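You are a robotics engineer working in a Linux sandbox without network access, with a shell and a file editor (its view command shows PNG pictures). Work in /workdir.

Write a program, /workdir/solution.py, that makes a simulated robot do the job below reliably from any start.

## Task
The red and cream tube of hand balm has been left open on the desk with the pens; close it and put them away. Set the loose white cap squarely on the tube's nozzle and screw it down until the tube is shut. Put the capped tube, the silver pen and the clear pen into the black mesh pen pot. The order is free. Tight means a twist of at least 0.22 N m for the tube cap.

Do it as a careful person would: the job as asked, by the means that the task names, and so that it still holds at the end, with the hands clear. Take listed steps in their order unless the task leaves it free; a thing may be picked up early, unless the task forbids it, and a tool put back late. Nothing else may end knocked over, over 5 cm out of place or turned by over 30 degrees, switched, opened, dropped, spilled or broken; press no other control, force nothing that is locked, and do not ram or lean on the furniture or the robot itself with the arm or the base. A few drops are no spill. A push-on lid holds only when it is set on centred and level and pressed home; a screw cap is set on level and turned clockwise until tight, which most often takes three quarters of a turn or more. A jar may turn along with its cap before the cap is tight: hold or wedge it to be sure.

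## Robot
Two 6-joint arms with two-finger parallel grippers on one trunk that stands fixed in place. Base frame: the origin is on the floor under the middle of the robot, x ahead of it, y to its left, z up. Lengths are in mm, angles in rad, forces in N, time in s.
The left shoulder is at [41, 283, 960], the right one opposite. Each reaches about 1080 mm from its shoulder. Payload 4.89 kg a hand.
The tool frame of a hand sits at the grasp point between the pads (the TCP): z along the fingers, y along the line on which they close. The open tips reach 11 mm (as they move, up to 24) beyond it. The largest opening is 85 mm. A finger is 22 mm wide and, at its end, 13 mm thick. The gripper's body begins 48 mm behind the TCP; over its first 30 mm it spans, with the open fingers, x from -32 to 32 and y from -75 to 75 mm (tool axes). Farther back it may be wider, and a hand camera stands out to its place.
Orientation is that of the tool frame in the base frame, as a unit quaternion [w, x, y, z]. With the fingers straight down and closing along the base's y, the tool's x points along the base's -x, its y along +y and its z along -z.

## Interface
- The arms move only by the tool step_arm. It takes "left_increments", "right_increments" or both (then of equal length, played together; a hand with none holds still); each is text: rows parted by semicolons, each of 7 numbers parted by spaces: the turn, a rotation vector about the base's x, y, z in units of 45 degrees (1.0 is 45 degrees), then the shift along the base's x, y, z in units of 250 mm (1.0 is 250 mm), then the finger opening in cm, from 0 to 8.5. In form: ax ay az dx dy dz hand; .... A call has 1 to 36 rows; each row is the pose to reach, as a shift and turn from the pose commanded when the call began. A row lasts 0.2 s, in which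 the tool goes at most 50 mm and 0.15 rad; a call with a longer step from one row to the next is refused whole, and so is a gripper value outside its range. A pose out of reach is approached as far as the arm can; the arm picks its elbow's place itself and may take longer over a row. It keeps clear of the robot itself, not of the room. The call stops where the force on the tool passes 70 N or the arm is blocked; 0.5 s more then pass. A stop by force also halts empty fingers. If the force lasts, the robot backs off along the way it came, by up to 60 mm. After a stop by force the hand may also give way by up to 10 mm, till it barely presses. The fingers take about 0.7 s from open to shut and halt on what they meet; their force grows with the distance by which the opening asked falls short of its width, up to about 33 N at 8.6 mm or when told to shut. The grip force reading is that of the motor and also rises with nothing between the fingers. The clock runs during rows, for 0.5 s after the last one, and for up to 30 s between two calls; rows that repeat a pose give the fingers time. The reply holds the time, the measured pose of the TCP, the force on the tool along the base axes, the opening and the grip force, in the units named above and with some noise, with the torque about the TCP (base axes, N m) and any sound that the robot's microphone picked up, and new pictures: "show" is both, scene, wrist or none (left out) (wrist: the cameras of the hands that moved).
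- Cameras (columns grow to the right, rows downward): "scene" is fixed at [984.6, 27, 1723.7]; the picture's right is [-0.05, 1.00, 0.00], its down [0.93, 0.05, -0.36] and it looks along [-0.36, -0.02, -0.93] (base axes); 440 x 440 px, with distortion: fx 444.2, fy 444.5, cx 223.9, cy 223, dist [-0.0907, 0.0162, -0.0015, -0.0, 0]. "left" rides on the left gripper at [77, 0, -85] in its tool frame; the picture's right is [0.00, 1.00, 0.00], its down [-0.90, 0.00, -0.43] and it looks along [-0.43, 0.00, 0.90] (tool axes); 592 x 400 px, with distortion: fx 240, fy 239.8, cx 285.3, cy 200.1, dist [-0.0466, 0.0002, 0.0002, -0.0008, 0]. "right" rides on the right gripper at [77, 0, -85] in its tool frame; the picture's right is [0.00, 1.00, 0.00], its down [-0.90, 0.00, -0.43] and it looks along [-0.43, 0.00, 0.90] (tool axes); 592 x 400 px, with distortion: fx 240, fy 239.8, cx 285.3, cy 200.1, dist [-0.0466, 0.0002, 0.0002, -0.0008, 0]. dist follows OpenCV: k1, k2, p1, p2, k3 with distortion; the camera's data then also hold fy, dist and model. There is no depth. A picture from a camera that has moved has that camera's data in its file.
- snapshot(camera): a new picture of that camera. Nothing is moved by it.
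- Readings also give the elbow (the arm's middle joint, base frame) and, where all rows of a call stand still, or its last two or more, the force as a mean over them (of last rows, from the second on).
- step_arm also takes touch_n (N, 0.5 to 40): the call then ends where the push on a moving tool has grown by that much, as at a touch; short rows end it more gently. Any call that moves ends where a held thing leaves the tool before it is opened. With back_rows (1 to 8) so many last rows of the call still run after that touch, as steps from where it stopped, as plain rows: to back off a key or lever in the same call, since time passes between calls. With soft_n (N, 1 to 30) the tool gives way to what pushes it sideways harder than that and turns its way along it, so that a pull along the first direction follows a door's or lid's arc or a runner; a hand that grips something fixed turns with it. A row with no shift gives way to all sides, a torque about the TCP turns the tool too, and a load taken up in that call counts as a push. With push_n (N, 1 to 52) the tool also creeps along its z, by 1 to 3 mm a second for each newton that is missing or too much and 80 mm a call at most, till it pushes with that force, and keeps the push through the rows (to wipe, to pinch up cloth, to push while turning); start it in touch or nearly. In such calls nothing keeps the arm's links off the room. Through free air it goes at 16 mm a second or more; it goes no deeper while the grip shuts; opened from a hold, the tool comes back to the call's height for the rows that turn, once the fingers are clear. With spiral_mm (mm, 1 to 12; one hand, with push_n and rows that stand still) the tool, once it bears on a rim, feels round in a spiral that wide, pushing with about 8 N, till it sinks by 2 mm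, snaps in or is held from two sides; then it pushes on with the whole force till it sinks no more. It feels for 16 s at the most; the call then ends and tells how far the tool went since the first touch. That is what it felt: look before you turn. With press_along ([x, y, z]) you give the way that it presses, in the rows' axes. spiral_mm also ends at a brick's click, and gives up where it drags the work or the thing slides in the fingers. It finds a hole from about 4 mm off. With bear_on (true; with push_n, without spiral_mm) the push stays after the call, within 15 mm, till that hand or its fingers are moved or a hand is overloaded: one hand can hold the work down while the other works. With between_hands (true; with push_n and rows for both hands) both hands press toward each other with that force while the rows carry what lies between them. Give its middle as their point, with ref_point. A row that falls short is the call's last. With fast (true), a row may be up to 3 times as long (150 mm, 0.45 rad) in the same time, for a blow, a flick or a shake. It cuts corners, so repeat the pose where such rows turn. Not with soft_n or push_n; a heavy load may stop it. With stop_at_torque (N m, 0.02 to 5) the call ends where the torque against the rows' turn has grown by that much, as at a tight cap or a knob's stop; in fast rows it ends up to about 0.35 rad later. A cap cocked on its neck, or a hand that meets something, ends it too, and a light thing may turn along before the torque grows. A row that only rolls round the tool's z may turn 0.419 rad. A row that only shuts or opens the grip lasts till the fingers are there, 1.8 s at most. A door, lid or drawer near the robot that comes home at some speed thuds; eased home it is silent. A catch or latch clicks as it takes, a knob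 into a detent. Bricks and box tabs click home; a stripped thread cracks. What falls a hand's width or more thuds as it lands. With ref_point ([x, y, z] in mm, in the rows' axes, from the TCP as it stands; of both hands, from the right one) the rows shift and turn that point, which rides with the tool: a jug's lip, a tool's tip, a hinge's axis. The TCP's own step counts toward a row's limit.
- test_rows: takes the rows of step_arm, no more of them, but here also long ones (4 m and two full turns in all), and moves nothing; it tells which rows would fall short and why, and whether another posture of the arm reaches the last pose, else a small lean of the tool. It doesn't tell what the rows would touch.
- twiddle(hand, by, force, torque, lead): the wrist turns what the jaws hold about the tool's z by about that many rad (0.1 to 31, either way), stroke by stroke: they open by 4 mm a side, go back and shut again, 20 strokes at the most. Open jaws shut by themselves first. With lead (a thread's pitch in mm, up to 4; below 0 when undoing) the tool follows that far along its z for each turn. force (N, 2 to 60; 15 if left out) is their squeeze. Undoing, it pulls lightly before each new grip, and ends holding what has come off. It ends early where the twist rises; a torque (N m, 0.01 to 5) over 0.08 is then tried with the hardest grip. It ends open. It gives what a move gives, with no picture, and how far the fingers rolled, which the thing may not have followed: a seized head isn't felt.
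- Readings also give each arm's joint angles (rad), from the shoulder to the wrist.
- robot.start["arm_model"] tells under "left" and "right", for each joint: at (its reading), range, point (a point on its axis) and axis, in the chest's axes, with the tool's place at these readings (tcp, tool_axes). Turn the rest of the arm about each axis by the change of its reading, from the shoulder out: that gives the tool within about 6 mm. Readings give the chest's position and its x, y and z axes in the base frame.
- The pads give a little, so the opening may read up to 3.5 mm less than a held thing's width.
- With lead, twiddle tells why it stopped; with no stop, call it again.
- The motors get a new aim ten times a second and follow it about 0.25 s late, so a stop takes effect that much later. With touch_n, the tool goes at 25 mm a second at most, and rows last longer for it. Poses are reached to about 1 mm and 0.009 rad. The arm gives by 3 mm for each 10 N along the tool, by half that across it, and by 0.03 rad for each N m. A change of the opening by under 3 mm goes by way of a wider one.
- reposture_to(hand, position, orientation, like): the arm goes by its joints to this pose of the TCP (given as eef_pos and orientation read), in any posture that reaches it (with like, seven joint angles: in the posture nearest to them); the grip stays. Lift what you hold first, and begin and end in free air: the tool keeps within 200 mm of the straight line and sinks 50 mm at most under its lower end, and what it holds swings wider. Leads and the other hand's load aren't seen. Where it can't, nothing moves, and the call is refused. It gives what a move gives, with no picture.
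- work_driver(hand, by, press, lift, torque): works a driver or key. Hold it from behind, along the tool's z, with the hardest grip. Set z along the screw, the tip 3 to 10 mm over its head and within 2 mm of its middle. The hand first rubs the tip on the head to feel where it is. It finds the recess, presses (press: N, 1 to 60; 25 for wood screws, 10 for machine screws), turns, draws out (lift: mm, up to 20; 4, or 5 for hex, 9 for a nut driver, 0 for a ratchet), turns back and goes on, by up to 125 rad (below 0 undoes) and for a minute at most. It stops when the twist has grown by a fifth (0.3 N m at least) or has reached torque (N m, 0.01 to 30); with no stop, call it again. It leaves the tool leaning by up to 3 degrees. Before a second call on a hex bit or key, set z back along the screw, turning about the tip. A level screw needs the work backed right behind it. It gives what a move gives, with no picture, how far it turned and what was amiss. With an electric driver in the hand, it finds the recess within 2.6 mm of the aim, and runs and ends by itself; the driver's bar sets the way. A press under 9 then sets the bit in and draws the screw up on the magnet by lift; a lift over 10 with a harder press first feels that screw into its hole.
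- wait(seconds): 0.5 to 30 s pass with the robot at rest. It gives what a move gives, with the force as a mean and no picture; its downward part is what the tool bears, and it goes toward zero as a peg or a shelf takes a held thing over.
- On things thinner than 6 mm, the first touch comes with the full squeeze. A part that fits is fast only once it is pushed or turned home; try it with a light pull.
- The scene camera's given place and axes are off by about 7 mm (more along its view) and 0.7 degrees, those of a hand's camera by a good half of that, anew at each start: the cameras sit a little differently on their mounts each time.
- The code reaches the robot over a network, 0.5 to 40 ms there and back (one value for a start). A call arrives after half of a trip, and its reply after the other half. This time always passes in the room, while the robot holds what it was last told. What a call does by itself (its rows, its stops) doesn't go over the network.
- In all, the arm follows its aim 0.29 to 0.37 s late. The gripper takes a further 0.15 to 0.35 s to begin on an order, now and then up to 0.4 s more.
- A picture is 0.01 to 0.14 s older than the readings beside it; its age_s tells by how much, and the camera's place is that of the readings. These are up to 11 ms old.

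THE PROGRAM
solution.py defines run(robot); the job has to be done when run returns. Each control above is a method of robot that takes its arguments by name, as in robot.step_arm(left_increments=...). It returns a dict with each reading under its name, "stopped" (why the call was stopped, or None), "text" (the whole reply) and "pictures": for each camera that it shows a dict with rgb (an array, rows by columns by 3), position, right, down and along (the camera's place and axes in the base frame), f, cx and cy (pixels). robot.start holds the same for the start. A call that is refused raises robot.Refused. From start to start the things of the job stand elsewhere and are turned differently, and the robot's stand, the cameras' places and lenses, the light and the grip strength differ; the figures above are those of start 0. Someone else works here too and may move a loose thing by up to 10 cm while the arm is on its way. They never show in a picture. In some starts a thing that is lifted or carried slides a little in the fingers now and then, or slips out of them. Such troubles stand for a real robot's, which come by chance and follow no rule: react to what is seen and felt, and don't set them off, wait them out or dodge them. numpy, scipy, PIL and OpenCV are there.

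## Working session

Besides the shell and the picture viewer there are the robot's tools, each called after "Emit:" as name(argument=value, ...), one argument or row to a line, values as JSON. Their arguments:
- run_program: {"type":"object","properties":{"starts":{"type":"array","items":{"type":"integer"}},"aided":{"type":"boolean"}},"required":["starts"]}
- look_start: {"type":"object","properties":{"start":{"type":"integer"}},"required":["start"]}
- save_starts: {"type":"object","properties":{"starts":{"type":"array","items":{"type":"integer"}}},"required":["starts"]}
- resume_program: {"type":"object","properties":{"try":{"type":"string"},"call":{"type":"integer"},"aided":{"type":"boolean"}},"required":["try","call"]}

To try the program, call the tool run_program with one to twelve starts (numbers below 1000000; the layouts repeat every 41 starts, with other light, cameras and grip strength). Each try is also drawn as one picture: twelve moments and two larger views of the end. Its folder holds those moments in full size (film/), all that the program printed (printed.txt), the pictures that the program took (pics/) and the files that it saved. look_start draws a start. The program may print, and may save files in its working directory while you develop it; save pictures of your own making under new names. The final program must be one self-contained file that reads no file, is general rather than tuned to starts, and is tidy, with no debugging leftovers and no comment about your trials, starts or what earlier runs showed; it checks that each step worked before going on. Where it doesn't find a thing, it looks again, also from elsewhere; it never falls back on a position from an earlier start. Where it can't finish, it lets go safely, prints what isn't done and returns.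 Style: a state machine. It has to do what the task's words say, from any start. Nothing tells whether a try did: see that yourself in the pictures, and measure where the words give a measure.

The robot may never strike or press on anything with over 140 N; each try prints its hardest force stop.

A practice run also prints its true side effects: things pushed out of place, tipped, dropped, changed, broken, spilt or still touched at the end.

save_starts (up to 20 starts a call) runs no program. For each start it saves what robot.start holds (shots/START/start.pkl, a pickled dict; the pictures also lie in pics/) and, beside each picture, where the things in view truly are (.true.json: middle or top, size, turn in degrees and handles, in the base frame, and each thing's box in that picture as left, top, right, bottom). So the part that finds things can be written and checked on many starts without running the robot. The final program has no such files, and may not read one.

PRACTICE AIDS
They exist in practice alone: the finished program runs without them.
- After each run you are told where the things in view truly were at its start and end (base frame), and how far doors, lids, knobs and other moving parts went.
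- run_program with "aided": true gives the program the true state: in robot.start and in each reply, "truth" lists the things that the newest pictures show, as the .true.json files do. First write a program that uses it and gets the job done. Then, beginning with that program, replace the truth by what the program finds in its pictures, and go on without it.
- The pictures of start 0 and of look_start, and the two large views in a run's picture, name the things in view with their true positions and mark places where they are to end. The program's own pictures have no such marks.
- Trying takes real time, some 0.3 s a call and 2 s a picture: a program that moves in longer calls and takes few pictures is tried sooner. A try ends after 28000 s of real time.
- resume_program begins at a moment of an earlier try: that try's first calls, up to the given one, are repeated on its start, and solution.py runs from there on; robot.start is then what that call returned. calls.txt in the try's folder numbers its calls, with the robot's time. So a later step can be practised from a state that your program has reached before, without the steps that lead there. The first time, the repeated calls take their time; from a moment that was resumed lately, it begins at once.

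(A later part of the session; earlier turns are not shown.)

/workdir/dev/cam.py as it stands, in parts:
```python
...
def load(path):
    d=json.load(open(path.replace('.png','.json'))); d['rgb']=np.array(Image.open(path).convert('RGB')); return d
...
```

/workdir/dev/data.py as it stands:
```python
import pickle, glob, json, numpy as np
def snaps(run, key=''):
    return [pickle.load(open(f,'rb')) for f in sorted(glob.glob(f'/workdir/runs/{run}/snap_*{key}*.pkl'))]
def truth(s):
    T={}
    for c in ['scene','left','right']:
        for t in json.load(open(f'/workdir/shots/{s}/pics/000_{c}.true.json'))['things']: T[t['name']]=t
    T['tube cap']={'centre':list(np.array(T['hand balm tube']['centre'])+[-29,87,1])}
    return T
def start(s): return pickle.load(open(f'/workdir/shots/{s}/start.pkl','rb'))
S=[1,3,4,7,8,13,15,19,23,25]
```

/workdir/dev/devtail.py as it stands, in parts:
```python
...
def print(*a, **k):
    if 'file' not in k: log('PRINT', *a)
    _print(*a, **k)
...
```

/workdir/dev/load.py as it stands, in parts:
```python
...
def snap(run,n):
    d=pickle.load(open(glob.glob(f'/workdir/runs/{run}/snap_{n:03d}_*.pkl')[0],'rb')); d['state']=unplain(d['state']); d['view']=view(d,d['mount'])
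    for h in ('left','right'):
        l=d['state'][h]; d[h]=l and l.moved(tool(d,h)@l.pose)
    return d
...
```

```bash
cd /workdir; cat src/70_job.py dev/devtail.py; cat build.sh dev/lg.sh dev/ed.py
```

```text
# ---------------------------------------------------------------------------------------------------- the job

class Job:
    """The state machine. Each state is a method that does one step, checks it and returns the next state."""
    PATIENCE = 14               # so many setbacks are made good before the job is given up

    def __init__(self, robot):
        self.body = Body(robot)
        self.left, self.right = self.body.left, self.body.right
        self.room = self.planner = None
        self.surveyed = self.cap_is_on = False
        self.pot_place = None               # where the pot stood before the robot moved it
        self.setbacks = 0
        self.target = self.plan = None

    def run(self):
        state = self.survey
        while state:
            log("STATE", state.__name__)  #DEV
            try:
                state = state()
            except Setback as setback:
                print(f"Setback: {setback}")
                self.setbacks += 1
                state = self.recover if self.setbacks <= self.PATIENCE else self.give_up

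    # ------------------------------------------------------------------------------------------ looking

    def survey(self):
        """Place the furniture, and calibrate all three cameras on the desk's grain."""
        body = self.body
        self.room = body.room = Room(find_desk([body.view("scene")], DESK_HEIGHT))
        self.planner = Planner(body)
        self.send_home()
        views, middle = [], self.room.origin * [1, 0, 1] + 150 * X
        for arm, side in ((self.left, 1), (self.right, -1)):
            for tilt, lean, roll, back in ((15, 0, 0, 0), (25, 0, 70, 0), (25, 0, -70, 0), (35, 20, 0, 0), (5, -10, 20, 110)):
                axes = turn(X, -lean * side) @ turn(Y, -tilt) @ DOWN @ turn(Z, roll * side)
                eye = middle + [-back, 60 * side, 0] - 320 * axes @ unit([-0.16, 0, 1])
                arm.go(Pose(eye - axes @ CAMERA, axes))
                views.append(body.view(arm.name))
            arm.go(arm.home)
        body.mounts["left"], body.mounts["right"], height, misfit = calibrate(views, [0] * 5 + [1] * 5, middle, DESK_HEIGHT)
        if misfit > 0.6:
            raise Setback("the hand cameras don't agree on the desk")
        scene = body.view("scene")
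        body.mounts["scene"] = align_scene(scene, views[::2], np.r_[middle[:2], height])
        self.room.origin = find_desk([scene] + views[::5], height)
        self.surveyed = True
        log("calibrated", body.mounts, self.room.origin, misfit)  #DEV
        return self.look

    def send_home(self):
        for arm in sorted((self.left, self.right), key=lambda arm: -arm.pose.p[2]):
            if not arm.load:
                arm.go(arm.home)

    def overviews(self):
        """Pictures of the desk, each with the square it covers: the scene camera's, then the hands' from all over."""
        room = self.room
        yield self.body.view("scene"), room.origin + [200, 80, 0], 460
        for x, y in ((120, -230), (290, -100), (120, 0), (290, 120), (120, 210), (170, 380)):
            place = room.origin + [x, y, 0]
            for stance in itertools.islice(self.planner.lookouts(place, 340), 1):
                self.clear_for(stance.arm)
                stance.arm.go(stance.pose)
                yield self.body.view(stance.arm.name), place, 220

    def look(self):
        """Find the pot and what is still on the desk."""
        room, pot = self.room, None
        self.send_home()
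        room.things = []
        for view, centre, half in self.overviews():
            pot = pot or self.find_pot(view, centre, half)
            if pot:
                view.hide([room.pot_hull()])
            room.things += spot_things(view, room, centre, half)
            for tube in room.find("tube"):
                tube.capped = self.cap_is_on and not room.find("cap")
            if pot and not room.missing():
                break
        log("seen", room.pot, *room.things, room.missing())  #DEV
        if not pot:
            raise Setback("the pot is not to be seen")
        return self.choose

    def find_pot(self, view, centre, half):
        pot = spot_pot(view, self.room, centre, half, 2.5)
        pot = pot and fit_on_desk(pot, [view])
        if not pot or pot.score < 0.35:
            return None
        self.room.update(self.room.pot, pot)
        if self.pot_place is None or flat_distance(pot.p, self.pot_place) > POT_PLAY + 8:
            self.pot_place = pot.p
        return pot

    def choose(self):
        """Decide on the next step from what is on the desk."""
        room, planner = self.room, self.planner
        caps, tubes, pens = room.find("cap"), room.find("tube"), room.find("pen")
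        if tubes and (caps or tubes[0].capped):
            if caps and not planner.cap_grasps(caps[0]):
                return self.prepare_shift(caps[0], planner.cap_grasps)
            self.target = tubes[0]
            return self.take_tube if planner.tube_in_reach(self.target) else self.prepare_shift(self.target, planner.tube_in_reach)
        if pens:
            self.target = min(pens, key=lambda pen: pen.p[0] - 400 * min(pen.score, 0.3))
            return self.inspect_pen
        return self.finish

    def inspect_pen(self):
        """Look at the pen from close by, to learn where its ends are and which of them is the tip."""
        room, planner, rough = self.room, self.planner, self.target
        for stance in itertools.islice(planner.lookouts(rough.p, 230, rough.at([-85, 0, 85])), 0, 9, 4):
            self.clear_for(stance.arm)
            stance.arm.go(stance.pose)
            view = self.body.view(stance.arm.name)
            pen = measure_pen(rough, view, room.desk)
            log("pen", pen, measure_pen.debug[1] if pen else None)  #DEV
            if pen:
                room.update(rough, pen)
                self.target, self.plan = pen, planner.pen_grasp(pen)
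                return self.take_pen if self.plan else self.prepare_shift(pen, planner.pen_grasp)
        raise Setback("a pen is not where it was seen")

    def look_again(self, thing, arm):
        """The thing as the hand's camera shows it from over the grasp."""
        view = self.body.view(arm.name)
        seen = fit_pen_line(thing, view, self.room.desk, 5.0) if thing.kind == "pen" else fit_on_desk(thing, [view])
        log("again", thing, seen)  #DEV
        if seen.score < 0.6:
            raise Setback(f"the {thing.kind} is no longer where it was")
        self.room.update(thing, seen)
        return seen

    # ------------------------------------------------------------------------------------------ handling

    def clear_for(self, arm):
        if not arm.other.load:
            arm.other.go(arm.other.home)

    def pick(self, stance, thing):
        """Come down on a planned grasp, feel for the desk, grip, lift and check the grip."""
        arm, room = stance.arm, self.room
        self.clear_for(arm)
        arm.grip = stance.opening
        arm.go(stance.pose.shifted(HOVER * Z))
        seen = self.look_again(thing, arm)
        if abs(thing.axis[2]) > 0.5:
            pose = stance.pose.shifted(seen.p - thing.p)
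        else:
            pose = seen.pose @ thing.pose.inverse() @ stance.pose
        arm.slide(pose.shifted(26 * Z))
        arm.settle(pose.shifted(26 * Z))
        if arm.feel(-20 * Z, 4.0, step=5.0):
            raise Setback(f"the fingers met something over the {thing.kind}")
        arm.feel(-11 * Z, 3.0, step=1.2)
        log("touch", arm.pose.p - pose.p)  #DEV
        if arm.pose.p[2] > pose.p[2] + 4.5:
            raise Setback(f"the fingers met something beside the {thing.kind}")
        low, high = WIDTH[thing.kind]
        growth = (tip_reach((low + high) / 2) - tip_reach(stance.opening)) * -pose.z[2]
        arm.settle(Pose(np.r_[pose.p[:2], arm.pose.p[2] + growth + 0.6], pose.R), 0.4)
        arm.clasp(stance.load.moved(pose @ stance.load.pose), (low, high))
        arm.rest = arm.pose
        room.update(seen, None)
        arm.slide(arm.pose.shifted(HOVER * Z), 10.0)
        arm.check_grip()

    def set_down(self, stance):
        """Lower the load onto the desk until it touches, let it go and lift the hand off."""
        arm = stance.arm
        arm.go(stance.pose.shifted(HOVER * Z))
        arm.check_grip()
        arm.slide(stance.pose.shifted(14 * Z), 10.0)
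        arm.feel(-20 * Z, 3.0, step=1.5)
        arm.slide(arm.pose.shifted(0.8 * Z))
        thing = arm.held
        arm.release(OPENING[thing.kind])
        arm.slide(arm.pose.shifted(HOVER * Z), 12.0)
        self.room.update(None, thing)

    def prepare_shift(self, thing, wanted):
        """Plan to move the thing until it is as wanted, or else to move what keeps the hands away from it."""
        for self.target, test in itertools.chain([(thing, wanted)], self.planner.blockers(thing)):
            self.plan = self.planner.shifting(self.target, test)
            if self.plan:
                return self.shift
        self.plan = self.planner.nudging(thing, self.pot_place)
        if not self.plan:
            raise Setback(f"the {thing.kind} can't be reached")
        return self.nudge_pot

    def shift(self):
        """Move a thing to where it can be taken in the way that its next step needs."""
        up, down = self.plan
        log("shift", up.arm.name, up.pose, down.pose)  #DEV
        self.pick(up, self.target)
        self.set_down(down)
        return self.look

    def nudge_pot(self):
        """Pinch the pot's rim and move the pot a little, out of the way of a grasp."""
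        stance, shift = self.plan
        arm = stance.arm
        log("nudge", arm.name, stance.pose, shift)  #DEV
        self.clear_for(arm)
        arm.grip = stance.opening
        arm.go(stance.pose.shifted(HOVER * Z))
        if self.pot_has_moved(arm) or arm.feel(-HOVER * Z, 3.0, step=4.0):
            raise Setback("the fingers did not get over the pot's rim")
        arm.fingers(0.0)
        log("pinch", arm.opening)  #DEV
        arm.slide(arm.pose.shifted(3 * Z), 2.0)
        arm.slide(arm.pose.shifted(shift), 5.0)
        arm.feel(-4 * Z, 2.0, step=1.0)
        arm.fingers(stance.opening)
        arm.slide(arm.pose.shifted(HOVER * Z), 10.0)
        self.room.update(self.room.pot, self.room.pot.moved(self.room.pot.pose.shifted(shift)))
        return self.look

    # ------------------------------------------------------------------------------------------ the tube

    def take_tube(self):
        left = self.left
        self.pick(self.planner.tube_grasp(self.target), self.target)
        if not left.load.capped:
            return self.take_cap
        self.plan = next(self.planner.stations(left.load))
        left.go(self.plan[0].pose)
        return self.meet

    def take_cap(self):
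        cap = self.room.find("cap")[0]
        plan = self.planner.capping(cap, self.left.load)
        if not plan:
            raise Setback("there is no room to bring the cap and the tube together")
        wait, stance, *self.plan = plan
        log("capping", wait.pose, stance.pose, self.plan[0].pose, self.plan[1])  #DEV
        self.left.go(wait.pose)
        self.pick(stance, cap)
        return self.meet

    def meet(self):
        """Hold the tube up under the right hand, and measure from two sides how it sits in the fingers."""
        left, right, (station, over) = self.left, self.right, self.plan
        right.go(over)
        left.go(station.pose)
        right.slide(self.planner.over_nozzle(left.held, left.pose, SIDE_LOOK, sideways=True))
        side = self.body.view("right")
        side.hide(balls=right.held.balls() if right.load else ())
        self.measure_tube([self.body.view("left"), side])
        return self.set_cap if right.load else self.screw

    def measure_tube(self, views):
        self.left.check_grip()
        tube = fit_outline(self.left.held, views, self.left.pose.R, [5, 1, 4, 2, 6, 2], aloft=True)
        log("tube in hand", self.left.load, self.left.pose.inverse() @ tube.pose, tube.score)  #DEV
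        if tube.score < 0.4:
            raise Setback("the tube doesn't sit right in the fingers")
        self.left.hold(tube)

    def cap_over_nozzle(self, height, aside=(0, 0)):
        """The right hand's pose that has the cap square on the tube's axis, with its rim at this place on it."""
        tube, cap = self.left.held, self.right.load
        level = self.planner.over_nozzle(tube, self.left.pose, height) @ cap.pose
        return Pose(tube.pose.apply([*aside, height + CAP_HEIGHT / 2]), frame(tube.axis, level.R[:, 0])) @ cap.pose.inverse()

    def set_cap(self):
        """Set the cap on the nozzle. It is on when it is felt to rest on the thread, below the nozzle's top."""
        left, right = self.left, self.right
        right.slide(self.cap_over_nozzle(NOZZLE_TOP + 25))
        right.slide(self.cap_over_nozzle(NOZZLE_TOP + 10), 8.0)
        right.check_grip()
        cap = fit_outline(right.held, [self.body.view("left"), self.body.view("right")], right.pose.R,
                          [4, 0.1, 4, 0.3, 1, 0], aloft=True)
        log("cap in hand", right.load, right.pose.inverse() @ cap.pose, cap.score)  #DEV
        if cap.score < 0.3:
            raise Setback("the cap doesn't sit right in the fingers")
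        right.hold(cap)
        for aside in ((0, 0), (0, 2.2), (0, -2.2), (2.2, 0), (-2.2, 0), (0, 4), (0, -4)):
            right.settle(self.cap_over_nozzle(NOZZLE_TOP + 3, aside))
            log("pre", rim_height(right.held, left.held), truth(self.body))  #DEV
            touched = right.feel(-10 * left.held.axis, 3.0, step=0.8)
            log("set", touched, rim_height(right.held, left.held), truth(self.body), self.body.readings["right_wrist_force"])  #DEV
            if touched and rim_height(right.held, left.held) < (NOZZLE_TOP + CAP_SET_ON) / 2 + 0.3:
                return self.screw
            right.slide(right.pose.shifted(9 * left.held.axis))
        raise Setback("the cap would not go onto the nozzle")

    def turn_cap(self, torque):
        """Turn the cap clockwise, stroke by stroke, until the wrist feels this twist. The fingers end open."""
        self.right.load, self.right.grip = None, 36.0
        for _ in range(3):
            stopped = self.body.call("twiddle", hand="right", by=7.0, force=15, torque=torque, lead=3.2)["stopped"]
            log("twiddle", stopped, self.body.readings.get("fingers rolled"), self.body.readings.get("strokes"), self.left.opening, truth(self.body))  #DEV
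            self.left.check_grip()
            if stopped:
                break
        if "torque" not in (stopped or ""):
            raise Setback("the cap did not get tight")

    def around_cap(self, height, sideways=False):
        """Bring the open right fingers down beside the cap, to this far over its rim."""
        self.right.settle(self.planner.over_nozzle(self.left.held, self.left.pose, CAP_SHUT + height, sideways))

    def screw(self):
        """Run the cap down the thread until it is snug, and see that it has gone all the way."""
        left, right = self.left, self.right
        if not right.load:
            right.fingers(40.0)
            self.around_cap(25)
            self.around_cap(3)
        self.body.view("left")  #DEV
        self.cap_is_on = left.load.capped = True
        self.turn_cap(SNUG)
        self.around_cap(8)
        views = [self.body.view("left"), self.body.view("right")]
        self.measure_tube(views)
        cap = fit_outline(cap_on(left.held), views, left.held.pose.R, [1.5, 1.5, 4, 0.5, 0.5, 0], aloft=True)
        log("shut", rim_height(cap, left.held), cap.score, left.held.pose.inverse().apply(cap.p))  #DEV
        return self.regrip

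    def take_over(self, sideways=False):
        """The right hand takes the tube by its cap, and the left one opens."""
        left, right = self.left, self.right
        self.around_cap(5, sideways)
        right.clasp(left.held, WIDTH["cap"])
        right.rest = Pose(self.room.origin + 85 * Z, frame(tilted(0, 50), Z))
        left.release(OPENING["tube"])

    def regrip(self):
        """Give the tube a quarter turn in the left hand: held by its flat sides, it can't turn along with the cap."""
        left, right, tube = self.left, self.right, self.left.held
        self.take_over(sideways=True)
        flat = tube.moved(Pose(left.pose.apply(FLAT_GRIP), frame(tube.axis, left.pose.z)))
        right.settle(self.planner.over_nozzle(flat, left.pose, CAP_SHUT + 5))
        right.check_grip()
        left.clasp(right.held, WIDTH["flat"])
        return self.tighten

    def tighten(self):
        """Turn the cap tight, then pass the tube to the right hand."""
        left = self.left
        self.body.view("left")  #DEV
        self.turn_cap(TIGHT + 0.09)
        self.take_over()
        left.slide(left.pose.shifted(-55 * left.pose.z))
        left.go(left.home)
        return self.stow

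    # ------------------------------------------------------------------------------------------ the pot

    def take_pen(self):
        log("take", self.plan.arm.name, self.plan.pose)  #DEV
        self.pick(self.plan, self.target)
        return self.stow

    def stow(self):
        """Lower what the hand holds into the pot and let it go there."""
        room, arm, blocked = self.room, self.left if self.left.load else self.right, []
        for _ in range(4):
            plan = self.planner.stowing(arm, arm.load, blocked)
            if not plan:
                raise Setback("the pot can't be reached")
            stance, entry = plan
            log("stow", arm.name, stance.pose, entry)  #DEV
            arm.go(stance.pose.shifted(entry * Z), room.stowed)
            arm.check_grip()
            if self.pot_has_moved(arm):
                continue
            if not arm.feel(-(entry - 15) * Z, 3.0, step=5.0):
                arm.feel(-15 * Z, 3.0, step=1.5)
            log("lowered", arm.pose.p - stance.pose.p)  #DEV
            if arm.pose.p[2] < stance.pose.p[2] + 35:
                room.stowed.append(arm.held)
                arm.release(stance.opening)
                arm.slide(arm.pose.shifted(70 * Z), 12.0)
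                return self.look
            blocked.append(arm.held.axis * [1, 1, 0])
            arm.slide(stance.pose.shifted(entry * Z))
        raise Setback("something is in the way in the pot")

    def pot_has_moved(self, arm):
        room, views = self.room, [self.body.view("scene"), self.body.view(arm.name)]
        pot = fit_on_desk(room.pot, views)
        log("pot", room.pot, pot)  #DEV
        if pot.score > 0.4 and flat_distance(pot.p, room.pot.p) < 4:
            return False
        if not any(self.find_pot(view, room.pot.p, 180) for view in views):
            raise Setback("the pot is no longer where it was")
        return True

    # ------------------------------------------------------------------------------------------ the end

    def recover(self):
        """Back the hands off, put down what they still hold, and look again."""
        if not self.surveyed:
            return self.survey
        self.back_off()
        for arm in (self.right, self.left):
            stance = arm.load and self.planner.laying(arm)
            if stance:
                self.set_down(stance)
            if not arm.load:
                arm.go(arm.home)
        if self.left.load or self.right.load:
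            raise Setback("there is no place to put things down")
        return self.look

    def back_off(self):
        """Open the hands that hold nothing, and lift the hands off whatever they are at."""
        for arm in (self.right, self.left):
            if not arm.holds:
                arm.release(max(arm.grip, min(arm.opening + 14, 85), 24))
            if arm.stance().gap(beside=arm.other.stance().balls()) < arm.MARGIN:
                ways = [arm.stance().shifted(way) for way in (HOVER * Z, 110 * Z, -HOVER * arm.pose.z)]
                best = max(ways, key=lambda way: min(way.gap(beside=arm.other.stance().balls()), arm.MARGIN))
                arm.play(arm.line(arm.pose, best.pose, 10.0), touch_n=15)

    def finish(self):
        self.send_home()
        for stance in itertools.islice(self.planner.lookouts(self.room.pot.p + 80 * Z, 220), 0, 1):  #DEV
            stance.arm.go(stance.pose); self.body.view(stance.arm.name); stance.arm.go(stance.arm.home)  #DEV
        self.report()

    def give_up(self):
        self.report()

    def report(self):
        kinds = [thing.kind for thing in self.room.stowed] if self.room else []
        undone = ["the tube is not known to be shut and in the pot"] * ("tube" not in kinds)
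        undone += [f"only {kinds.count('pen')} of the 2 pens went into the pot"] * (kinds.count("pen") < 2)
        print("Not done: " + "; ".join(undone) + "." if undone else "Done: the shut tube and both pens are in the pot.")


def run(robot):
    Job(robot).run()


# ------------------------------------------------------------------ development hooks
import pickle
np.set_printoptions(suppress=True, precision=1, linewidth=200)
_B = [None]
def _fmt(a):
    if isinstance(a, Thing): return f"<{a.kind} {np.round(a.p, 1)} ax {bearing(a.axis):.0f}/{angle_between(a.axis, Z):.0f} s {a.score:.2f}{f' L{a.length:.0f}' if a.length else ''}>"
    if isinstance(a, Pose): return f"({np.round(a.p, 1)} z {bearing(a.z):.0f}/{angle_between(a.z, -Z):.0f} x {bearing(a.R[:, 0]):.0f})"
    if isinstance(a, float): return f"{a:.2f}"
    return str(a)
def log(*a):
    b = _B[0]
    with open('log.txt', 'a') as f: print(f"[{getattr(b, 'n', 0)} {b.readings.get('t', 0):.0f}s]", *map(_fmt, a), file=f)
def truth(body):
    T = {t['name']: t for t in body.readings.get('truth') or []}
    return ' '.join(f"{k}:{T[k]['centre']}t{T[k].get('tilt')}" for k in ('hand balm tube', 'tube cap') if k in T)
_init, _call, _view = Body.__init__, Body.call, Body.view
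def _init2(self, robot):
    _init(self, robot); self.n = 0; _B[0] = self
def _call2(self, control, **kw):
    self.n += 1
    r = _call(self, control, **kw); self.reply = r
    extra = [l for l in r.get('text', '').split('\n') if l.startswith(('sound', 'heard')) or 'sound' in l]
    if extra or (r.get('stopped') and 'touch_n' not in kw): log('  call', control, r.get('stopped'), extra)
    return r
def _view2(self, camera):
    v = _view(self, camera)
    st = dict(room=None if self.room is None else (self.room.origin, self.room.pot and vars(self.room.pot), [vars(t) for t in self.room.things], [vars(t) for t in self.room.stowed]), left=self.left.load and vars(self.left.load), right=self.right.load and vars(self.right.load))
    def plain(x):
        if isinstance(x, Pose): return ('Pose', x.p, x.R)
        if isinstance(x, dict): return {k: plain(v) for k, v in x.items()}
        if isinstance(x, (list, tuple)): return [plain(v) for v in x]
        return x
    pickle.dump(dict(pic=self.reply['pictures'][camera], cam=camera, mount=self.mounts[camera], read={k: v for k, v in self.readings.items() if k != 'pictures'}, truth=self.reply.get('truth'), state=plain(st)), open(f'snap_{self.n:03d}_{camera}.pkl', 'wb'))
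    return v
Body.__init__, Body.call, Body.view = _init2, _call2, _view2
_print = print
def print(*a, **k):
    if 'file' not in k: log('PRINT', *a)
    _print(*a, **k)
_run = run
def run(robot):
    try: _run(robot)
    except SystemExit: pass
#!/bin/bash
# ./build.sh dev | final
cd /workdir
if [ "$1" = final ]; then cat src/[0-9]*.py | grep -v '#DEV' > solution.py; else cat src/[0-9]*.py dev/devtail.py > solution.py; fi
python3 -c "import ast;ast.parse(open('/workdir/solution.py').read())" && wc -l solution.py
#!/bin/bash
# lg.sh run from to : compact log
awk -v a=${2:-0} -v b=${3:-9999} '{n=substr($1,2)+0; if(n>=a&&n<=b)print}' /workdir/runs/$1/log.txt | grep -v 'STATE' | sed 's/hand balm //g; s/  */ /g; s/\[ /[/g; s/\.0\b//g' | cut -c1-${4:-200}
def sub(path, old, new):
    path='/workdir/src/'+path; s=open(path).read()
    assert s.count(old)==1, (path, old, s.count(old))
    open(path,'w').write(s.replace(old,new))
def between(path, a, b, new):
    """replace from the start of a up to (not including) b"""
    path='/workdir/src/'+path; s=open(path).read()
    assert s.count(a)==1, (path, a, s.count(a))
    i=s.index(a); j=s.index(b,i+len(a)) if b else len(s)
    open(path,'w').write(s[:i]+new+s[j:])
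```

```bash
cd /workdir/dev; ./lg.sh 016_start3 0 9999 170 | grep -v calibrated | head -70; cat rep.py
```

```text
[30 75s] seen <pot [819.8 -185.9 752.7] ax 0/0 s 0.73> <tube [899.4 91.6 759. ] ax -92/82 s 0.83> <cap [870.7 180.4 760.2] ax 0/0 s 0.97> <pen [1010.1 164.6 757.2] ax 108
[30 75s] shift left ([870.7 180.4 774.6] z -0/0 x 90) ([803. 103. 774.6] z 0/0 x 90)
[32 86s] again <cap [870.7 180.4 760.2] ax 0/0 s 0.97> <cap [870.3 180.4 760.2] ax 0/0 s 0.87>
[38 95s] touch [-0.3 0.6 0.2]
[42 100s] grip 23.80
[44 104s] PRINT Setback: the cap has slipped out
[45 105s] call step_arm stopped in row 2 (left hand): the held thing left the tool; the commanded pose is now the measured one []
[48 112s] seen <pot [819.7 -185.8 752.7] ax 0/0 s 0.71> <tube [899.4 91.6 759. ] ax -92/82 s 0.83> <cap [802.8 104.6 760.2] ax 0/0 s 0.92> <pen [1010.1 164.6 757.2] ax 10
[51 123s] again <tube [899.4 91.6 759. ] ax -92/82 s 0.83> <tube [899.9 91.8 759. ] ax -92/82 s 0.88>
[54 128s] touch [0.8 -0.6 0.3]
[57 132s] grip 28.10
[58 134s] capping ([902.7 242.2 823.7] z -90/13 x -90) ([802.8 104.6 774.6] z -180/0 x -120) ([893. 100. 837.7] z -98/75 x -98) ([884.7 40.9 944. ] z 82/21 x 172)
[62 144s] again <cap [802.8 104.6 760.2] ax 0/0 s 0.92> <cap [803.1 104.7 760.2] ax 0/0 s 1.00>
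[68 153s] touch [-0.7 -0.2 0.4]
[72 159s] grip 23.70
[73 161s] PRINT Setback: the cap has slipped out
[85 187s] seen <pot [819.6 -186. 752.7] ax 0/0 s 0.75> <tube [884. 233.2 759. ] ax -90/82 s 0.84> <cap [794.4 110.6 760.2] ax 0/0 s 0.92> <pen [1010.1 164.6 757.2] ax 108
[87 196s] again <tube [884. 233.2 759. ] ax -90/82 s 0.84> <tube [883.9 233.3 759. ] ax -90/82 s 0.89>
[91 202s] touch [-0.9 0.6 0.1]
[95 208s] grip 27.90
[96 210s] capping ([903.1 241.9 823.9] z -90/14 x -90) ([794.4 110.6 774.6] z -180/0 x -120) ([893. 100. 837.7] z -98/75 x -98) ([884.1 40.3 943.3] z 81/21 x 172)
[100 219s] again <cap [794.4 110.6 760.2] ax 0/0 s 0.92> <cap [794.7 110. 760.2] ax 0/0 s 1.00>
[106 227s] touch [-0.9 0.4 0.2]
[110 233s] grip 23.20
[116 243s] tube in hand <tube [-15.5 0.1 16.7] ax 0/84 s 0.84> ([-15.5 -0.9 17.9] z 0/96 x -90) 0.78
[120 249s] cap in hand <cap [0.4 -0.3 17.8] ax 120/180 s 0.92> ([0.9 -0.3 17.2] z 74/0 x -120) 0.88
[122 251s] pre 56.87 tube:[891, 90, 817]t22 tube cap:[888, 66, 878]t21
[123 255s] set True 50.15 tube:[891, 89, 817]t21 tube cap:[888, 69, 871]t21 [-0.4, 0.8, -0.5]
[125 282s] call twiddle the twist at the wrist rose to the torque asked for []
[125 282s] twiddle the twist at the wrist rose to the torque asked for 5.85 4 27.90 tube:[891, 89, 817]t20 tube cap:[888, 72, 867]t20
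[129 288s] tube in hand <tube [-15.5 -0.9 17.9] ax 0/84 s 0.78> ([-15.4 -0.9 17.6] z 1/93 x -89) 0.81
[129 288s] shut 45.21 0.87 [-0.7 -0.1 52.7]
[133 296s] grip 24.00
[138 306s] grip 15.50
[140 336s] call twiddle it turns too hard, or the strokes slip, at about 0.27 N m []
[140 336s] twiddle it turns too hard, or the strokes slip, at about 0.27 N m 4.14 4 15.10 tube:[891, 91, 834]t17 tube cap:[887, 76, 885]t17
[140 336s] PRINT Setback: the cap did not get tight
[153 366s] seen <pot [819.6 -185.9 752.7] ax 0/0 s 0.74> <tube [858.6 84. 759. ] ax -104/82 s 0.73> <cap [1096.4 -421.9 760.2] ax 0/0 s 0.42> <pen [1010.1 164.6 757.2] ax
[153 366s] PRINT Setback: the cap can't be reached
[156 374s] seen <pot [819.5 -186. 752.7] ax 0/0 s 0.72> <tube [858.7 83.9 759. ] ax -104/82 s 0.74> <cap [1096.5 -421.7 760.2] ax 0/0 s 0.42> <pen [1010.1 164.6 757.2] ax
[156 374s] PRINT Setback: the cap can't be reached
[159 382s] seen <pot [819.8 -185.7 752.7] ax 0/0 s 0.75> <tube [858.6 84. 759. ] ax -104/82 s 0.74> <cap [1096.6 -421.3 760.2] ax 0/0 s 0.39> <pen [1010.1 164.6 757.2] ax
[159 382s] PRINT Setback: the cap can't be reached
[162 391s] seen <pot [819.7 -185.6 752.7] ax 0/0 s 0.72> <tube [858.6 83.9 759. ] ax -104/82 s 0.74> <cap [1096.4 -422. 760.2] ax 0/0 s 0.42> <pen [1010.1 164.6 757.2] ax
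[162 391s] PRINT Setback: the cap can't be reached
[165 398s] seen <pot [819.5 -185.8 752.7] ax 0/0 s 0.74> <tube [858.7 83.9 759. ] ax -104/82 s 0.74> <cap [1096.3 -422. 760.2] ax 0/0 s 0.42> <pen [1010.1 164.6 757.2] ax
[165 398s] PRINT Setback: the cap can't be reached
[168 405s] seen <pot [819.4 -185.9 752.7] ax 0/0 s 0.75> <tube [858.7 83.9 759. ] ax -104/82 s 0.73> <cap [1096.5 -421.3 760.2] ax 0/0 s 0.42> <pen [1010.1 164.6 757.2] a
[168 405s] PRINT Setback: the cap can't be reached
[171 412s] seen <pot [819.3 -185.8 752.7] ax 0/0 s 0.74> <tube [858.8 83.9 759. ] ax -104/82 s 0.75> <cap [1096.5 -421.6 760.2] ax 0/0 s 0.42> <pen [1010.1 164.6 757.2] a
[171 412s] PRINT Setback: the cap can't be reached
[174 420s] seen <pot [819.6 -185.9 752.7] ax 0/0 s 0.74> <tube [858.7 84. 759. ] ax -104/82 s 0.73> <cap [1096.5 -421.7 760.2] ax 0/0 s 0.39> <pen [1010.1 164.6 757.2] ax
[174 420s] PRINT Setback: the cap can't be reached
[177 427s] seen <pot [819.6 -185.8 752.7] ax 0/0 s 0.74> <tube [858.7 83.9 759. ] ax -104/82 s 0.74> <cap [1096.5 -421.3 760.2] ax 0/0 s 0.42> <pen [1010.1 164.6 757.2] a
[177 427s] PRINT Setback: the cap can't be reached
[180 434s] seen <pot [819.7 -186. 752.7] ax 0/0 s 0.76> <tube [858.7 83.9 759. ] ax -104/82 s 0.74> <cap [1096.4 -421.7 760.2] ax 0/0 s 0.42> <pen [1010.1 164.6 757.2] ax
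[180 434s] PRINT Setback: the cap can't be reached
[183 441s] seen <pot [819.2 -185.9 752.7] ax 0/0 s 0.74> <tube [858.7 83.9 759. ] ax -104/82 s 0.73> <cap [1096.5 -421.5 760.2] ax 0/0 s 0.42> <pen [1010.1 164.6 757.2] a
[183 441s] PRINT Setback: the cap can't be reached
[186 448s] seen <pot [819.5 -185.9 752.7] ax 0/0 s 0.75> <tube [858.8 83.9 759. ] ax -104/82 s 0.75> <cap [1096.4 -421.6 760.2] ax 0/0 s 0.42> <pen [1010.1 164.6 757.2] a
[186 448s] PRINT Setback: the cap can't be reached
[186 448s] PRINT Not done: the tube is not known to be shut and in the pot; only 0 of the 2 pens went into the pot.
# truth against belief for every snap of a run
from load import *
NAMES={'hand balm tube':'tube','tube cap':'cap','silver pen':'silver','clear pen':'clear','pen pot':'pot'}
def report(run,lo=0,hi=9999):
    last={}
    for f in sorted(glob.glob(f'/workdir/runs/{run}/snap_*.pkl')):
        n=int(f.split('snap_')[1][:3]); d=pickle.load(open(f,'rb')); st=unplain(d['state']); out=[]
        for t in d['truth'] or []:
            k=NAMES.get(t['name'])
            if not k: continue
            c=np.array(t['centre']); held=False
            for h in ('left','right'):
                l=st[h]
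                if l and l.kind==('pen' if k in('silver','clear') else k):
                    q=tool(d,h).inverse().apply(c)
                    if np.linalg.norm(q-l.p)<45:
                        w=l.moved(tool(d,h)@l.pose); held=True
                        out.append(f'{k} in {h} err{(q-l.p).round(1)} tilt {t["tilt"]}/{angle_between(w.axis,Z):.0f}')
            if not held and (k not in last or np.linalg.norm(last[k]-c)>2.5): out.append(f'{k}@{c.astype(int)}y{t["yaw"]:.0f}t{t["tilt"]}')
            last[k]=c
        if out and lo<=n<=hi: print(n,d['cam'][0],'; '.join(out))
if __name__=='__main__': report(sys.argv[1],*map(int,sys.argv[2:]))
```

```bash
cd /workdir; grep -h "shut\|twiddle" runs/016_*/log.txt | cut -c1-200; ls runs/016_start3 | head -20; cat dev/load.py
```

```text
[108 251s]   call twiddle the twist at the wrist rose to the torque asked for []
[108 251s] twiddle the twist at the wrist rose to the torque asked for 5.66 4 27.30 hand balm tube:[839.0, 89.0, 815.0]t17 tube cap:[835.0, 74.0, 867.0]t17
[113 258s] shut 45.45 0.97 [-0.2  0.2 52.9]
[124 289s]   call twiddle the twist at the wrist rose to the torque asked for []
[124 289s] twiddle the twist at the wrist rose to the torque asked for 0.21 2 15.40 hand balm tube:[840.0, 93.0, 836.0]t17 tube cap:[837.0, 77.0, 887.0]t17
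[422 988s] PRINT Done: the shut tube and both pens are in the pot.
[125 282s]   call twiddle the twist at the wrist rose to the torque asked for []
[125 282s] twiddle the twist at the wrist rose to the torque asked for 5.85 4 27.90 hand balm tube:[891.0, 89.0, 817.0]t20 tube cap:[888.0, 72.0, 867.0]t20
[129 288s] shut 45.21 0.87 [-0.7 -0.1 52.7]
[140 336s]   call twiddle it turns too hard, or the strokes slip, at about 0.27 N m []
[140 336s] twiddle it turns too hard, or the strokes slip, at about 0.27 N m 4.14 4 15.10 hand balm tube:[891.0, 91.0, 834.0]t17 tube cap:[887.0, 76.0, 885.0]t17
[186 448s] PRINT Not done: the tube is not known to be shut and in the pot; only 0 of the 2 pens went into the pot.
[94 221s]   call twiddle the twist at the wrist rose to the torque asked for []
[94 221s] twiddle the twist at the wrist rose to the torque asked for 5.85 4 27.60 hand balm tube:[892.0, 88.0, 816.0]t22 tube cap:[889.0, 68.0, 865.0]t22
[99 228s] shut 45.52 0.89 [-0.4  0.5 53. ]
[109 257s]   call twiddle the twist at the wrist rose to the torque asked for []
[109 257s] twiddle the twist at the wrist rose to the torque asked for 0.23 2 15.50 hand balm tube:[892.0, 92.0, 833.0]t24 tube cap:[890.0, 70.0, 882.0]t24
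[88 216s]   call twiddle the twist at the wrist rose to the torque asked for []
[88 216s] twiddle the twist at the wrist rose to the torque asked for 5.64 4 28.00 hand balm tube:[789.0, 135.0, 840.0]t8 tube cap:[788.0, 129.0, 893.0]t8
[93 223s] shut 45.20 0.86 [ 0.   0.4 52.7]
[103 254s]   call twiddle the twist at the wrist rose to the torque asked for []
[103 254s] twiddle the twist at the wrist rose to the torque asked for 0.09 2 15.30 hand balm tube:[792.0, 144.0, 856.0]t8 tube cap:[792.0, 137.0, 909.0]t8
[282 662s] PRINT Done: the shut tube and both pens are in the pot.
[299 707s] PRINT Not done: the tube is not known to be shut and in the pot; only 0 of the 2 pens went into the pot.
[99 230s]   call twiddle the twist at the wrist rose to the torque asked for []
[99 230s] twiddle the twist at the wrist rose to the torque asked for 5.64 4 28.00 hand balm tube:[789.0, 87.0, 842.0]t7 tube cap:[787.0, 81.0, 895.0]t7
[104 237s] shut 45.18 0.90 [-0.4  0.1 52.7]
[115 269s]   call twiddle the twist at the wrist rose to the torque asked for []
[115 269s] twiddle the twist at the wrist rose to the torque asked for 0.12 2 14.90 hand balm tube:[791.0, 95.0, 856.0]t8 tube cap:[790.0, 88.0, 909.0]t8
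[243 566s] PRINT Done: the shut tube and both pens are in the pot.
calls.txt
film
film.png
log.txt
pics
printed.txt
snap_001_scene.pkl
snap_005_left.pkl
snap_007_left.pkl
snap_010_left.pkl
snap_012_left.pkl
snap_014_left.pkl
snap_017_right.pkl
snap_019_right.pkl
snap_022_right.pkl
snap_024_right.pkl
snap_026_right.pkl
snap_028_scene.pkl
snap_030_scene.pkl
snap_032_left.pkl
import glob,time,sys
for f in sorted(glob.glob('/workdir/src/[0-9]*.py')): exec(compile(open(f).read(),f,'exec'))
from data import *
from PIL import Image
np.set_printoptions(suppress=True,precision=2,linewidth=170)
cal=pickle.load(open('/workdir/dev/cal.pkl','rb'))
def true_room(s):
    T=truth(s); c=T['hand balm tube']['centre']; room=Room([c[0]-149,c[1]-143,752.5])
    room.pot=standing('pot',T['pen pot']['centre'],752.5)
    room.things=[lying('tube',c,-91,752.5),standing('cap',T['tube cap']['centre'],752.5)]+[lying('pen',T[n]['centre'],T[n]['yaw'],752.5,length=L) for n,L in (('silver pen',147),('clear pen',159))]
    return room
def tool(d,h):
    w,x,y,z=d['read'][h+'_orientation']; return Pose(np.array(d['read'][h+'_eef_pos']),Rotation.from_quat([x,y,z,w]).as_matrix())
KIN={'left':Kinematics(1),'right':Kinematics(-1)}
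def mask(v,read):
    for h,k in KIN.items():
        T=tool({'read':read},h); w=read[h+'_gripper_width']
        v.hide([T.apply(list(itertools.product(*zip(a,b)))) for a,b in hand_boxes(w)],k.link_balls(k.joints(T,limits=False)))
    return v
def view(d,mount=np.zeros(6)): return mask(View(d['pic'],mount),d['read'])
def show(im,name='a'): Image.fromarray(np.clip(im,0,255).astype(np.uint8)).save(f'/workdir/pics/{name}.png')
def tile(ims,cols):
    ims=list(ims); h=max(i.shape[0] for i in ims); w=max(i.shape[1] for i in ims)
    W=np.zeros((h*((len(ims)+cols-1)//cols),w*cols,3))
    for k,i in enumerate(ims): W[k//cols*h:k//cols*h+i.shape[0],k%cols*w:k%cols*w+i.shape[1]]=i
    return W
class FakeRobot:
    Refused=RuntimeError
    def __init__(s,st): s.start=st
def fake_body(s):
    b=Body(FakeRobot(start(s))); b.room=true_room(s)
    for a in (b.left,b.right): b.readings[a.name+'_eef_pos']=list(a.home.p)
    return b
def ps(P): return f'{P.p.round()} z:{bearing(P.z):.0f}/{angle_between(P.z,-Z):.0f} x:{bearing(P.R[:,0]):.0f}'
def unplain(x):
    if isinstance(x,(list,tuple)) and len(x)==3 and isinstance(x[0],str) and x[0]=='Pose': return Pose(x[1],x[2])
    if isinstance(x,dict) and 'kind' in x: return Thing(**{k:unplain(v) for k,v in x.items()})
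    if isinstance(x,dict): return {k:unplain(v) for k,v in x.items()}
    if isinstance(x,(list,tuple)): return [unplain(v) for v in x]
    return x
def snap(run,n):
    d=pickle.load(open(glob.glob(f'/workdir/runs/{run}/snap_{n:03d}_*.pkl')[0],'rb')); d['state']=unplain(d['state']); d['view']=view(d,d['mount'])
    for h in ('left','right'):
        l=d['state'][h]; d[h]=l and l.moved(tool(d,h)@l.pose)
    return d
def crop(v,c,half=45,scale=4,things=(),cols=((0,255,0),(255,0,255),(0,255,255))):
    c=v.project(c); im=cv2.warpAffine(np.clip(v.rgb*(0.9+0.4*(v.cover>5000)[...,None]),0,255),np.array([[scale,0,(half-c[0])*scale],[0,scale,(half-c[1])*scale]]),(int(2*half*scale),)*2,flags=cv2.INTER_CUBIC)
    for th,col in zip(things,cols):
      for pts,_,_ in outline(th,v.pose.p):
        for q in (v.project(th.pose.apply(pts))-c+half)*scale if len(pts) else []: cv2.circle(im,(int(round(q[0])),int(round(q[1]))),1,col,-1)
    return im
def body_at(run,n):
    d=snap(run,n); b=Body(FakeRobot(d['read'])); o,pot,things,stowed=d['state']['room']; b.room=Room(o); b.room.pot,b.room.things,b.room.stowed=pot,things,stowed
    b.left.load,b.right.load=d['state']['left'],d['state']['right']; return b,Planner(b),d
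def put(arm,pose,opening=None):
    q=Rotation.from_matrix(pose.R).as_quat(); r=arm.body.readings; r[arm.name+'_eef_pos']=list(pose.p); r[arm.name+'_orientation']=[q[3],*q[:3]]
    if opening is not None: r[arm.name+'_gripper_width']=opening
```

```bash
cd /workdir/dev; tail -5 ../runs/016_start3/printed.txt; grep -n "twiddle" ../runs/016_start3/calls.txt | cut -c1-400; python3 - <<'E'
from load import *
d=snap('016_start3',139); print(d['read']['text'][:1500])
d=snap('016_start3',153); print([ (t['name'],t['centre'],t['tilt'],{k:v for k,v in t.items() if k not in ('name','centre','tilt')}) for t in d['truth'] if 'tube' in t['name']])
for r in ('016_start2','016_start3','016_start7','016_start8','016_start9','016_start66'):
    fs=sorted(glob.glob(f'/workdir/runs/{r}/snap_*.pkl')); g=[]
    for f in fs:
        x=pickle.load(open(f,'rb'))['read']; g.append(max(x['left_grasp_force'],x['right_grasp_force']))
    print(r,max(g))
E
```

```text
Setback: the cap can't be reached
Setback: the cap can't be reached
Setback: the cap can't be reached
Setback: the cap can't be reached
Not done: the tube is not known to be shut and in the pot; only 0 of the 2 pens went into the pot.
125:125 282.2 s twiddle
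140:140 336.5 s twiddle
taken
[('hand balm tube', [859.0, 84.0, 759.0], 83, {'size': [36.0, 23.0, 85.0], 'yaw': 169.0, 'foot_top_z': [742.0, 776.0]})]
016_start2 38.3
016_start3 22.1
016_start7 36.2
016_start8 37.1
016_start9 37.2
016_start66 25.6
```

```bash
cd /workdir/dev; for r in 2 8; do echo == $r; ./lg.sh 016_start$r 0 9999 110 | grep "PRINT\|call \|grip" | grep -v "can't be"; done; python3 rep.py 016_start8 | cut -c1-170 | head -50
```

```text
== 2
[41 98s] grip 24.10
[62 140s] grip 28.40
[63 143s] call step_arm stopped in row 7 (left hand): the held thing left the tool; the commanded pose is now 
[63 143s] PRINT Setback: the left hand was stopped: stopped in row 7 (left hand): the held thing left the tool
[78 173s] grip 28.20
[93 200s] grip 23.90
[108 251s] call twiddle the twist at the wrist rose to the torque asked for []
[117 266s] grip 24.10
[122 276s] grip 15.60
[124 289s] call twiddle the twist at the wrist rose to the torque asked for []
[126 292s] grip 24.10
[155 363s] grip 10.40
[171 405s] PRINT Setback: the pen is no longer where it was
[190 448s] grip 10.40
[191 451s] call step_arm stopped in row 7 (right hand): the held thing left the tool; the commanded pose is no
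[191 451s] PRINT Setback: the right hand was stopped: stopped in row 7 (right hand): the held thing left the t
[211 492s] grip 10.40
[213 498s] call step_arm stopped in row 15 (left hand): the held thing left the tool; the commanded pose is no
[213 498s] PRINT Setback: the left hand was stopped: stopped in row 15 (left hand): the held thing left the to
[236 551s] grip 9.90
[261 603s] grip 10.30
[263 608s] call step_arm stopped in row 9 (left hand): the held thing left the tool; the commanded pose is now
[263 608s] PRINT Setback: the left hand was stopped: stopped in row 9 (left hand): the held thing left the too
[280 645s] grip 10.40
[282 651s] call step_arm stopped in row 18 (left hand): the held thing left the tool; the commanded pose is no
[282 651s] PRINT Setback: the left hand was stopped: stopped in row 18 (left hand): the held thing left the to
[302 688s] grip 10.60
[324 742s] grip 10.30
[352 802s] grip 10.60
[369 844s] PRINT Setback: the cap is no longer where it was
[378 868s] PRINT Setback: the cap is no longer where it was
[387 892s] PRINT Setback: the cap is no longer where it was
[396 916s] PRINT Setback: the cap is no longer where it was
[405 940s] PRINT Setback: the cap is no longer where it was
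[414 964s] PRINT Setback: the cap is no longer where it was
[422 988s] PRINT Done: the shut tube and both pens are in the pot.
== 8
[41 101s] grip 24.40
[63 146s] grip 28.40
[77 172s] grip 23.50
[79 176s] call step_arm stopped in row 8 (right hand): the held thing left the tool; the commanded pose is now
[79 176s] PRINT Setback: the right hand was stopped: stopped in row 8 (right hand): the held thing left the to
[99 222s] grip 28.40
[114 248s] grip 24.20
[116 252s] call step_arm stopped in row 9 (right hand): the held thing left the tool; the commanded pose is no
[116 252s] PRINT Setback: the right hand was stopped: stopped in row 9 (right hand): the held thing left the t
[129 287s] PRINT Setback: the cap is no longer where it was
[135 305s] PRINT Setback: the cap is no longer where it was
[149 336s] grip 26.90
[170 380s] grip 28.50
[183 403s] grip 23.60
[222 473s] PRINT Setback: the cap would not go onto the nozzle
[224 508s] call step_arm stopped in row 11 (left hand): the held thing left the tool; the commanded pose is no
[224 508s] PRINT Setback: the left hand was stopped: stopped in row 11 (left hand): the held thing left the to
[227 546s] PRINT Setback: there is no place to put things down
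[250 593s] grip 28.20
[255 605s] PRINT Setback: the cap is no longer where it was
[279 656s] grip 27.90
[280 658s] call step_arm stopped in row 7 (left hand): the held thing left the tool; the commanded pose is now
[280 658s] PRINT Setback: the left hand was stopped: stopped in row 7 (left hand): the held thing left the too
[299 707s] PRINT Not done: the tube is not known to be shut and in the pot; only 0 of the 2 pens went into the
1 s tube@[899  93 759]y-1t82; pot@[858 -27 802]y-51t0; silver@[970 -58 758]y-90t0; clear@[1022  -10  758]y-80t0
5 l cap@[870 180 760]y-90t0
53 l cap@[804 102 760]y-91t0
68 r tube in left err[ 0.3  0.6 -0.3] tilt 82/82
90 s tube@[883 234 759]y1t82
92 l cap@[808  96 760]y-100t0
104 r tube in left err[ 1.  -0.3  0.3] tilt 82/82
127 s tube@[883 233 759]y0t82
129 l cap@[833 104 765]y-34t90
160 l cap@[803 103 765]y-34t90
175 r tube in left err[ 0.5 -0.5 -0. ] tilt 82/82
188 r tube in left err[ 0.6  0.1 -0.1] tilt 22/21; cap in right err[ 5.9  1.3 -0.6] tilt 90/20
189 l tube in left err[ 0.6  0.1 -0.1] tilt 22/21; cap in right err[ 5.9  1.3 -0.6] tilt 90/20
192 l tube in left err[ 0.2  0.2 -0.6] tilt 22/20; cap in right err[ 5.4  0.7 -0.1] tilt 110/20
193 r tube in left err[ 0.2  0.2 -0.6] tilt 22/20; cap in right err[ 5.4  0.7 -0.1] tilt 110/20
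237 s tube@[891 145 759]y-10t82
240 l cap@[822  82 765]y150t90
255 r tube in left err[ 0.4 -0.1 -0.2] tilt 82/82
267 s tube@[884 232 759]y0t82
284 s tube@[880 240 759]y-3t82
```

```bash
cd /workdir/dev; ./lg.sh 016_start2 355 380 260; echo; ./lg.sh 016_start66 150 260 170 | head -40; echo; ./lg.sh 016_start7 0 999 150 | grep -B6 "missed"; python3 - <<'E'
import glob,pickle
out=[]
for r in sorted(glob.glob('/workdir/runs/*')):
    g=[0]
    for f in sorted(glob.glob(f'{r}/snap_*.pkl'))[10:60:2]:
        try:
            x=pickle.load(open(f,'rb'))['read']; g.append(max(x['left_grasp_force'],x['right_grasp_force']))
        except Exception as e: pass
    if max(g)>5: out.append((r.split('/')[-1],max(g)))
print(out)
E
```

```text
[357 812s] pot <pot [801.1 -144.1 753.5] ax 0/0 s 0.78> <pot [801.3 -143.8 753.5] ax 0/0 s 0.74>
[359 820s] lowered [0. -0.2 0.3]
[367 839s] seen <pot [801.3 -144.1 753.5] ax 0/0 s 0.91> <tube [786.4 -149.4 759.8] ax -30/82 s 0.21> <cap [757.4 -191.8 761. ] ax 0/0 s 0.71> []
[367 839s] shift right ([755.1 -195.7 777.2] z 60/12 x -120) ([799.7 -253.9 777.2] z 60/12 x -120)
[369 844s] again <cap [757.4 -191.8 761. ] ax 0/0 s 0.71> <cap [758.1 -179. 761. ] ax 0/0 s 0.13>
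[369 844s] PRINT Setback: the cap is no longer where it was
[376 864s] seen <pot [801. -144.2 753.5] ax 0/0 s 0.90> <tube [786.4 -149.8 759.8] ax -29/82 s 0.21> <cap [757.4 -191.7 761. ] ax 0/0 s 0.71> []
[376 864s] shift right ([750.3 -195.8 777.9] z 30/22 x -150) ([794.9 -254.1 777.9] z 30/22 x -150)
[378 868s] again <cap [757.4 -191.7 761. ] ax 0/0 s 0.71> <cap [758. -181.9 761. ] ax 0/0 s 0.14>
[378 868s] PRINT Setback: the cap is no longer where it was

[152 351s] seen <pot [891.9 -69.8 752.6] ax 0/0 s 0.39> <pen [900.8 89.4 757.1] ax 76/90 s 0.45 L153> <pen [1041.9 -41.4 757.1] ax 36/90 s 0.45 L153> []
[155 361s] pen <pen [903.4 99.3 757.1] ax -105/90 s 1.00 L162> -0.4828099
[155 361s] take right ([889.7 46.7 778.6] z 75/18 x 75)
[160 374s] again <pen [903.4 99.3 757.1] ax -105/90 s 1.00 L162> <pen [904.4 99.1 757.1] ax -105/90 s 1.00 L162>
[166 383s] touch [1.1 0.6 0.4]
[170 389s] grip 10.40
[171 391s] stow right ([901.8 -61.3 893.1] z 40/61 x -139) 112.00
[175 400s] pot <pot [891.9 -69.8 752.6] ax 0/0 s 0.39> <pot [891.4 -73.8 752.6] ax 0/0 s 0.30>
[175 400s] PRINT Setback: the pot is no longer where it was
[188 429s] seen <pot [892. -69.9 752.6] ax 0/0 s 0.39> <pen [915.9 17.8 757.1] ax 148/90 s 0.45 L153> <pen [1041.9 -41.4 757.1] ax 36/90 s 0.45 L153> []
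[190 438s] pen <pen [913.9 18.4 757.1] ax 150/90 s 1.00 L158> 0.6068115
[190 438s] take left ([866.1 45.8 778.8] z -30/26 x -30)
[192 441s] again <pen [913.9 18.4 757.1] ax 150/90 s 1.00 L158> <pen [914.2 18.8 757.1] ax 150/90 s 1.00 L158>
[198 450s] touch [0.3 0.5 0.4]
[202 455s] grip 10.40
[203 457s] stow left ([897.5 -55.3 891.1] z 18/54 x -154) 112.00
[207 465s] pot <pot [892. -69.9 752.6] ax 0/0 s 0.39> <pot [890.4 -59.2 752.6] ax 0/0 s 0.00>
[207 465s] PRINT Setback: the pot is no longer where it was
[220 495s] seen <pot [892.2 -69.9 752.6] ax 0/0 s 0.39> <pen [912.5 17. 757.1] ax 148/90 s 0.45 L153> <pen [1041.9 -41.4 757.1] ax 36/90 s 0.45 L153> []
[222 504s] pen <pen [913.4 17.6 757.1] ax 150/90 s 1.00 L160> 0.6966977
[222 504s] take left ([864.3 45.8 778.8] z -30/26 x -30)
[225 509s] again <pen [913.4 17.6 757.1] ax 150/90 s 1.00 L160> <pen [913.4 17.6 757.1] ax 150/90 s 1.00 L160>
[229 515s] touch [-0.3 -0.4 0.4]
[233 520s] grip 10.30
[234 522s] stow left ([897.6 -54.5 893.8] z 18/54 x -154) 112.00
[238 530s] pot <pot [892.2 -69.9 752.6] ax 0/0 s 0.39> <pot [893.2 -70.1 752.6] ax 0/0 s 0.00>
[238 530s] PRINT Setback: the pot is no longer where it was
[250 559s] seen <pot [892.1 -70. 752.6] ax 0/0 s 0.39> <pen [920.2 16.3 757.1] ax 152/90 s 0.45 L153> <pen [1041.9 -41.4 757.1] ax 36/90 s 0.45 L153> []
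[252 568s] pen <pen [912.5 18.9 757.1] ax 151/90 s 1.00 L160> 0.7649882
[252 568s] take left ([863.1 46.6 778.8] z -29/26 x -29)
[254 571s] again <pen [912.5 18.9 757.1] ax 151/90 s 1.00 L160> <pen [912.8 19.3 757.1] ax 151/90 s 1.00 L160>
[260 579s] touch [0. -0. 0.3]

[120 290s] seen <pot [755.3 -43.9 752.5] ax 0/0 s 0.80> <pen [960.8 44.4 757. ] ax 156/90 s 0.45 L153> <pen [892.8 223.2 757. ] ax 60/90 s 0.44 L153> 
[122 299s] pen <pen [891.7 218. 757. ] ax -119/90 s 1.00 L158> -0.8971141
[122 299s] take left ([864.8 169.3 778.7] z 61/26 x 61)
[124 304s] again <pen [891.7 218. 757. ] ax -119/90 s 1.00 L158> <pen [891.7 218. 757. ] ax -119/90 s 1.00 L158>
[130 314s] touch [-0.1 0.3 0.5]
[134 319s] grip 0.00
[134 319s] PRINT Setback: the left fingers missed the pen
[('013_start0', 33.0), ('014_start1', 23.2), ('014_start16', 23.1), ('014_start25', 24.6), ('014_start4', 33.1), ('016_start2', 38.3), ('016_start3', 22.1), ('016_start66', 25.5), ('016_start7', 36.1), ('016_start8', 37.1), ('016_start9', 37.2)]
```

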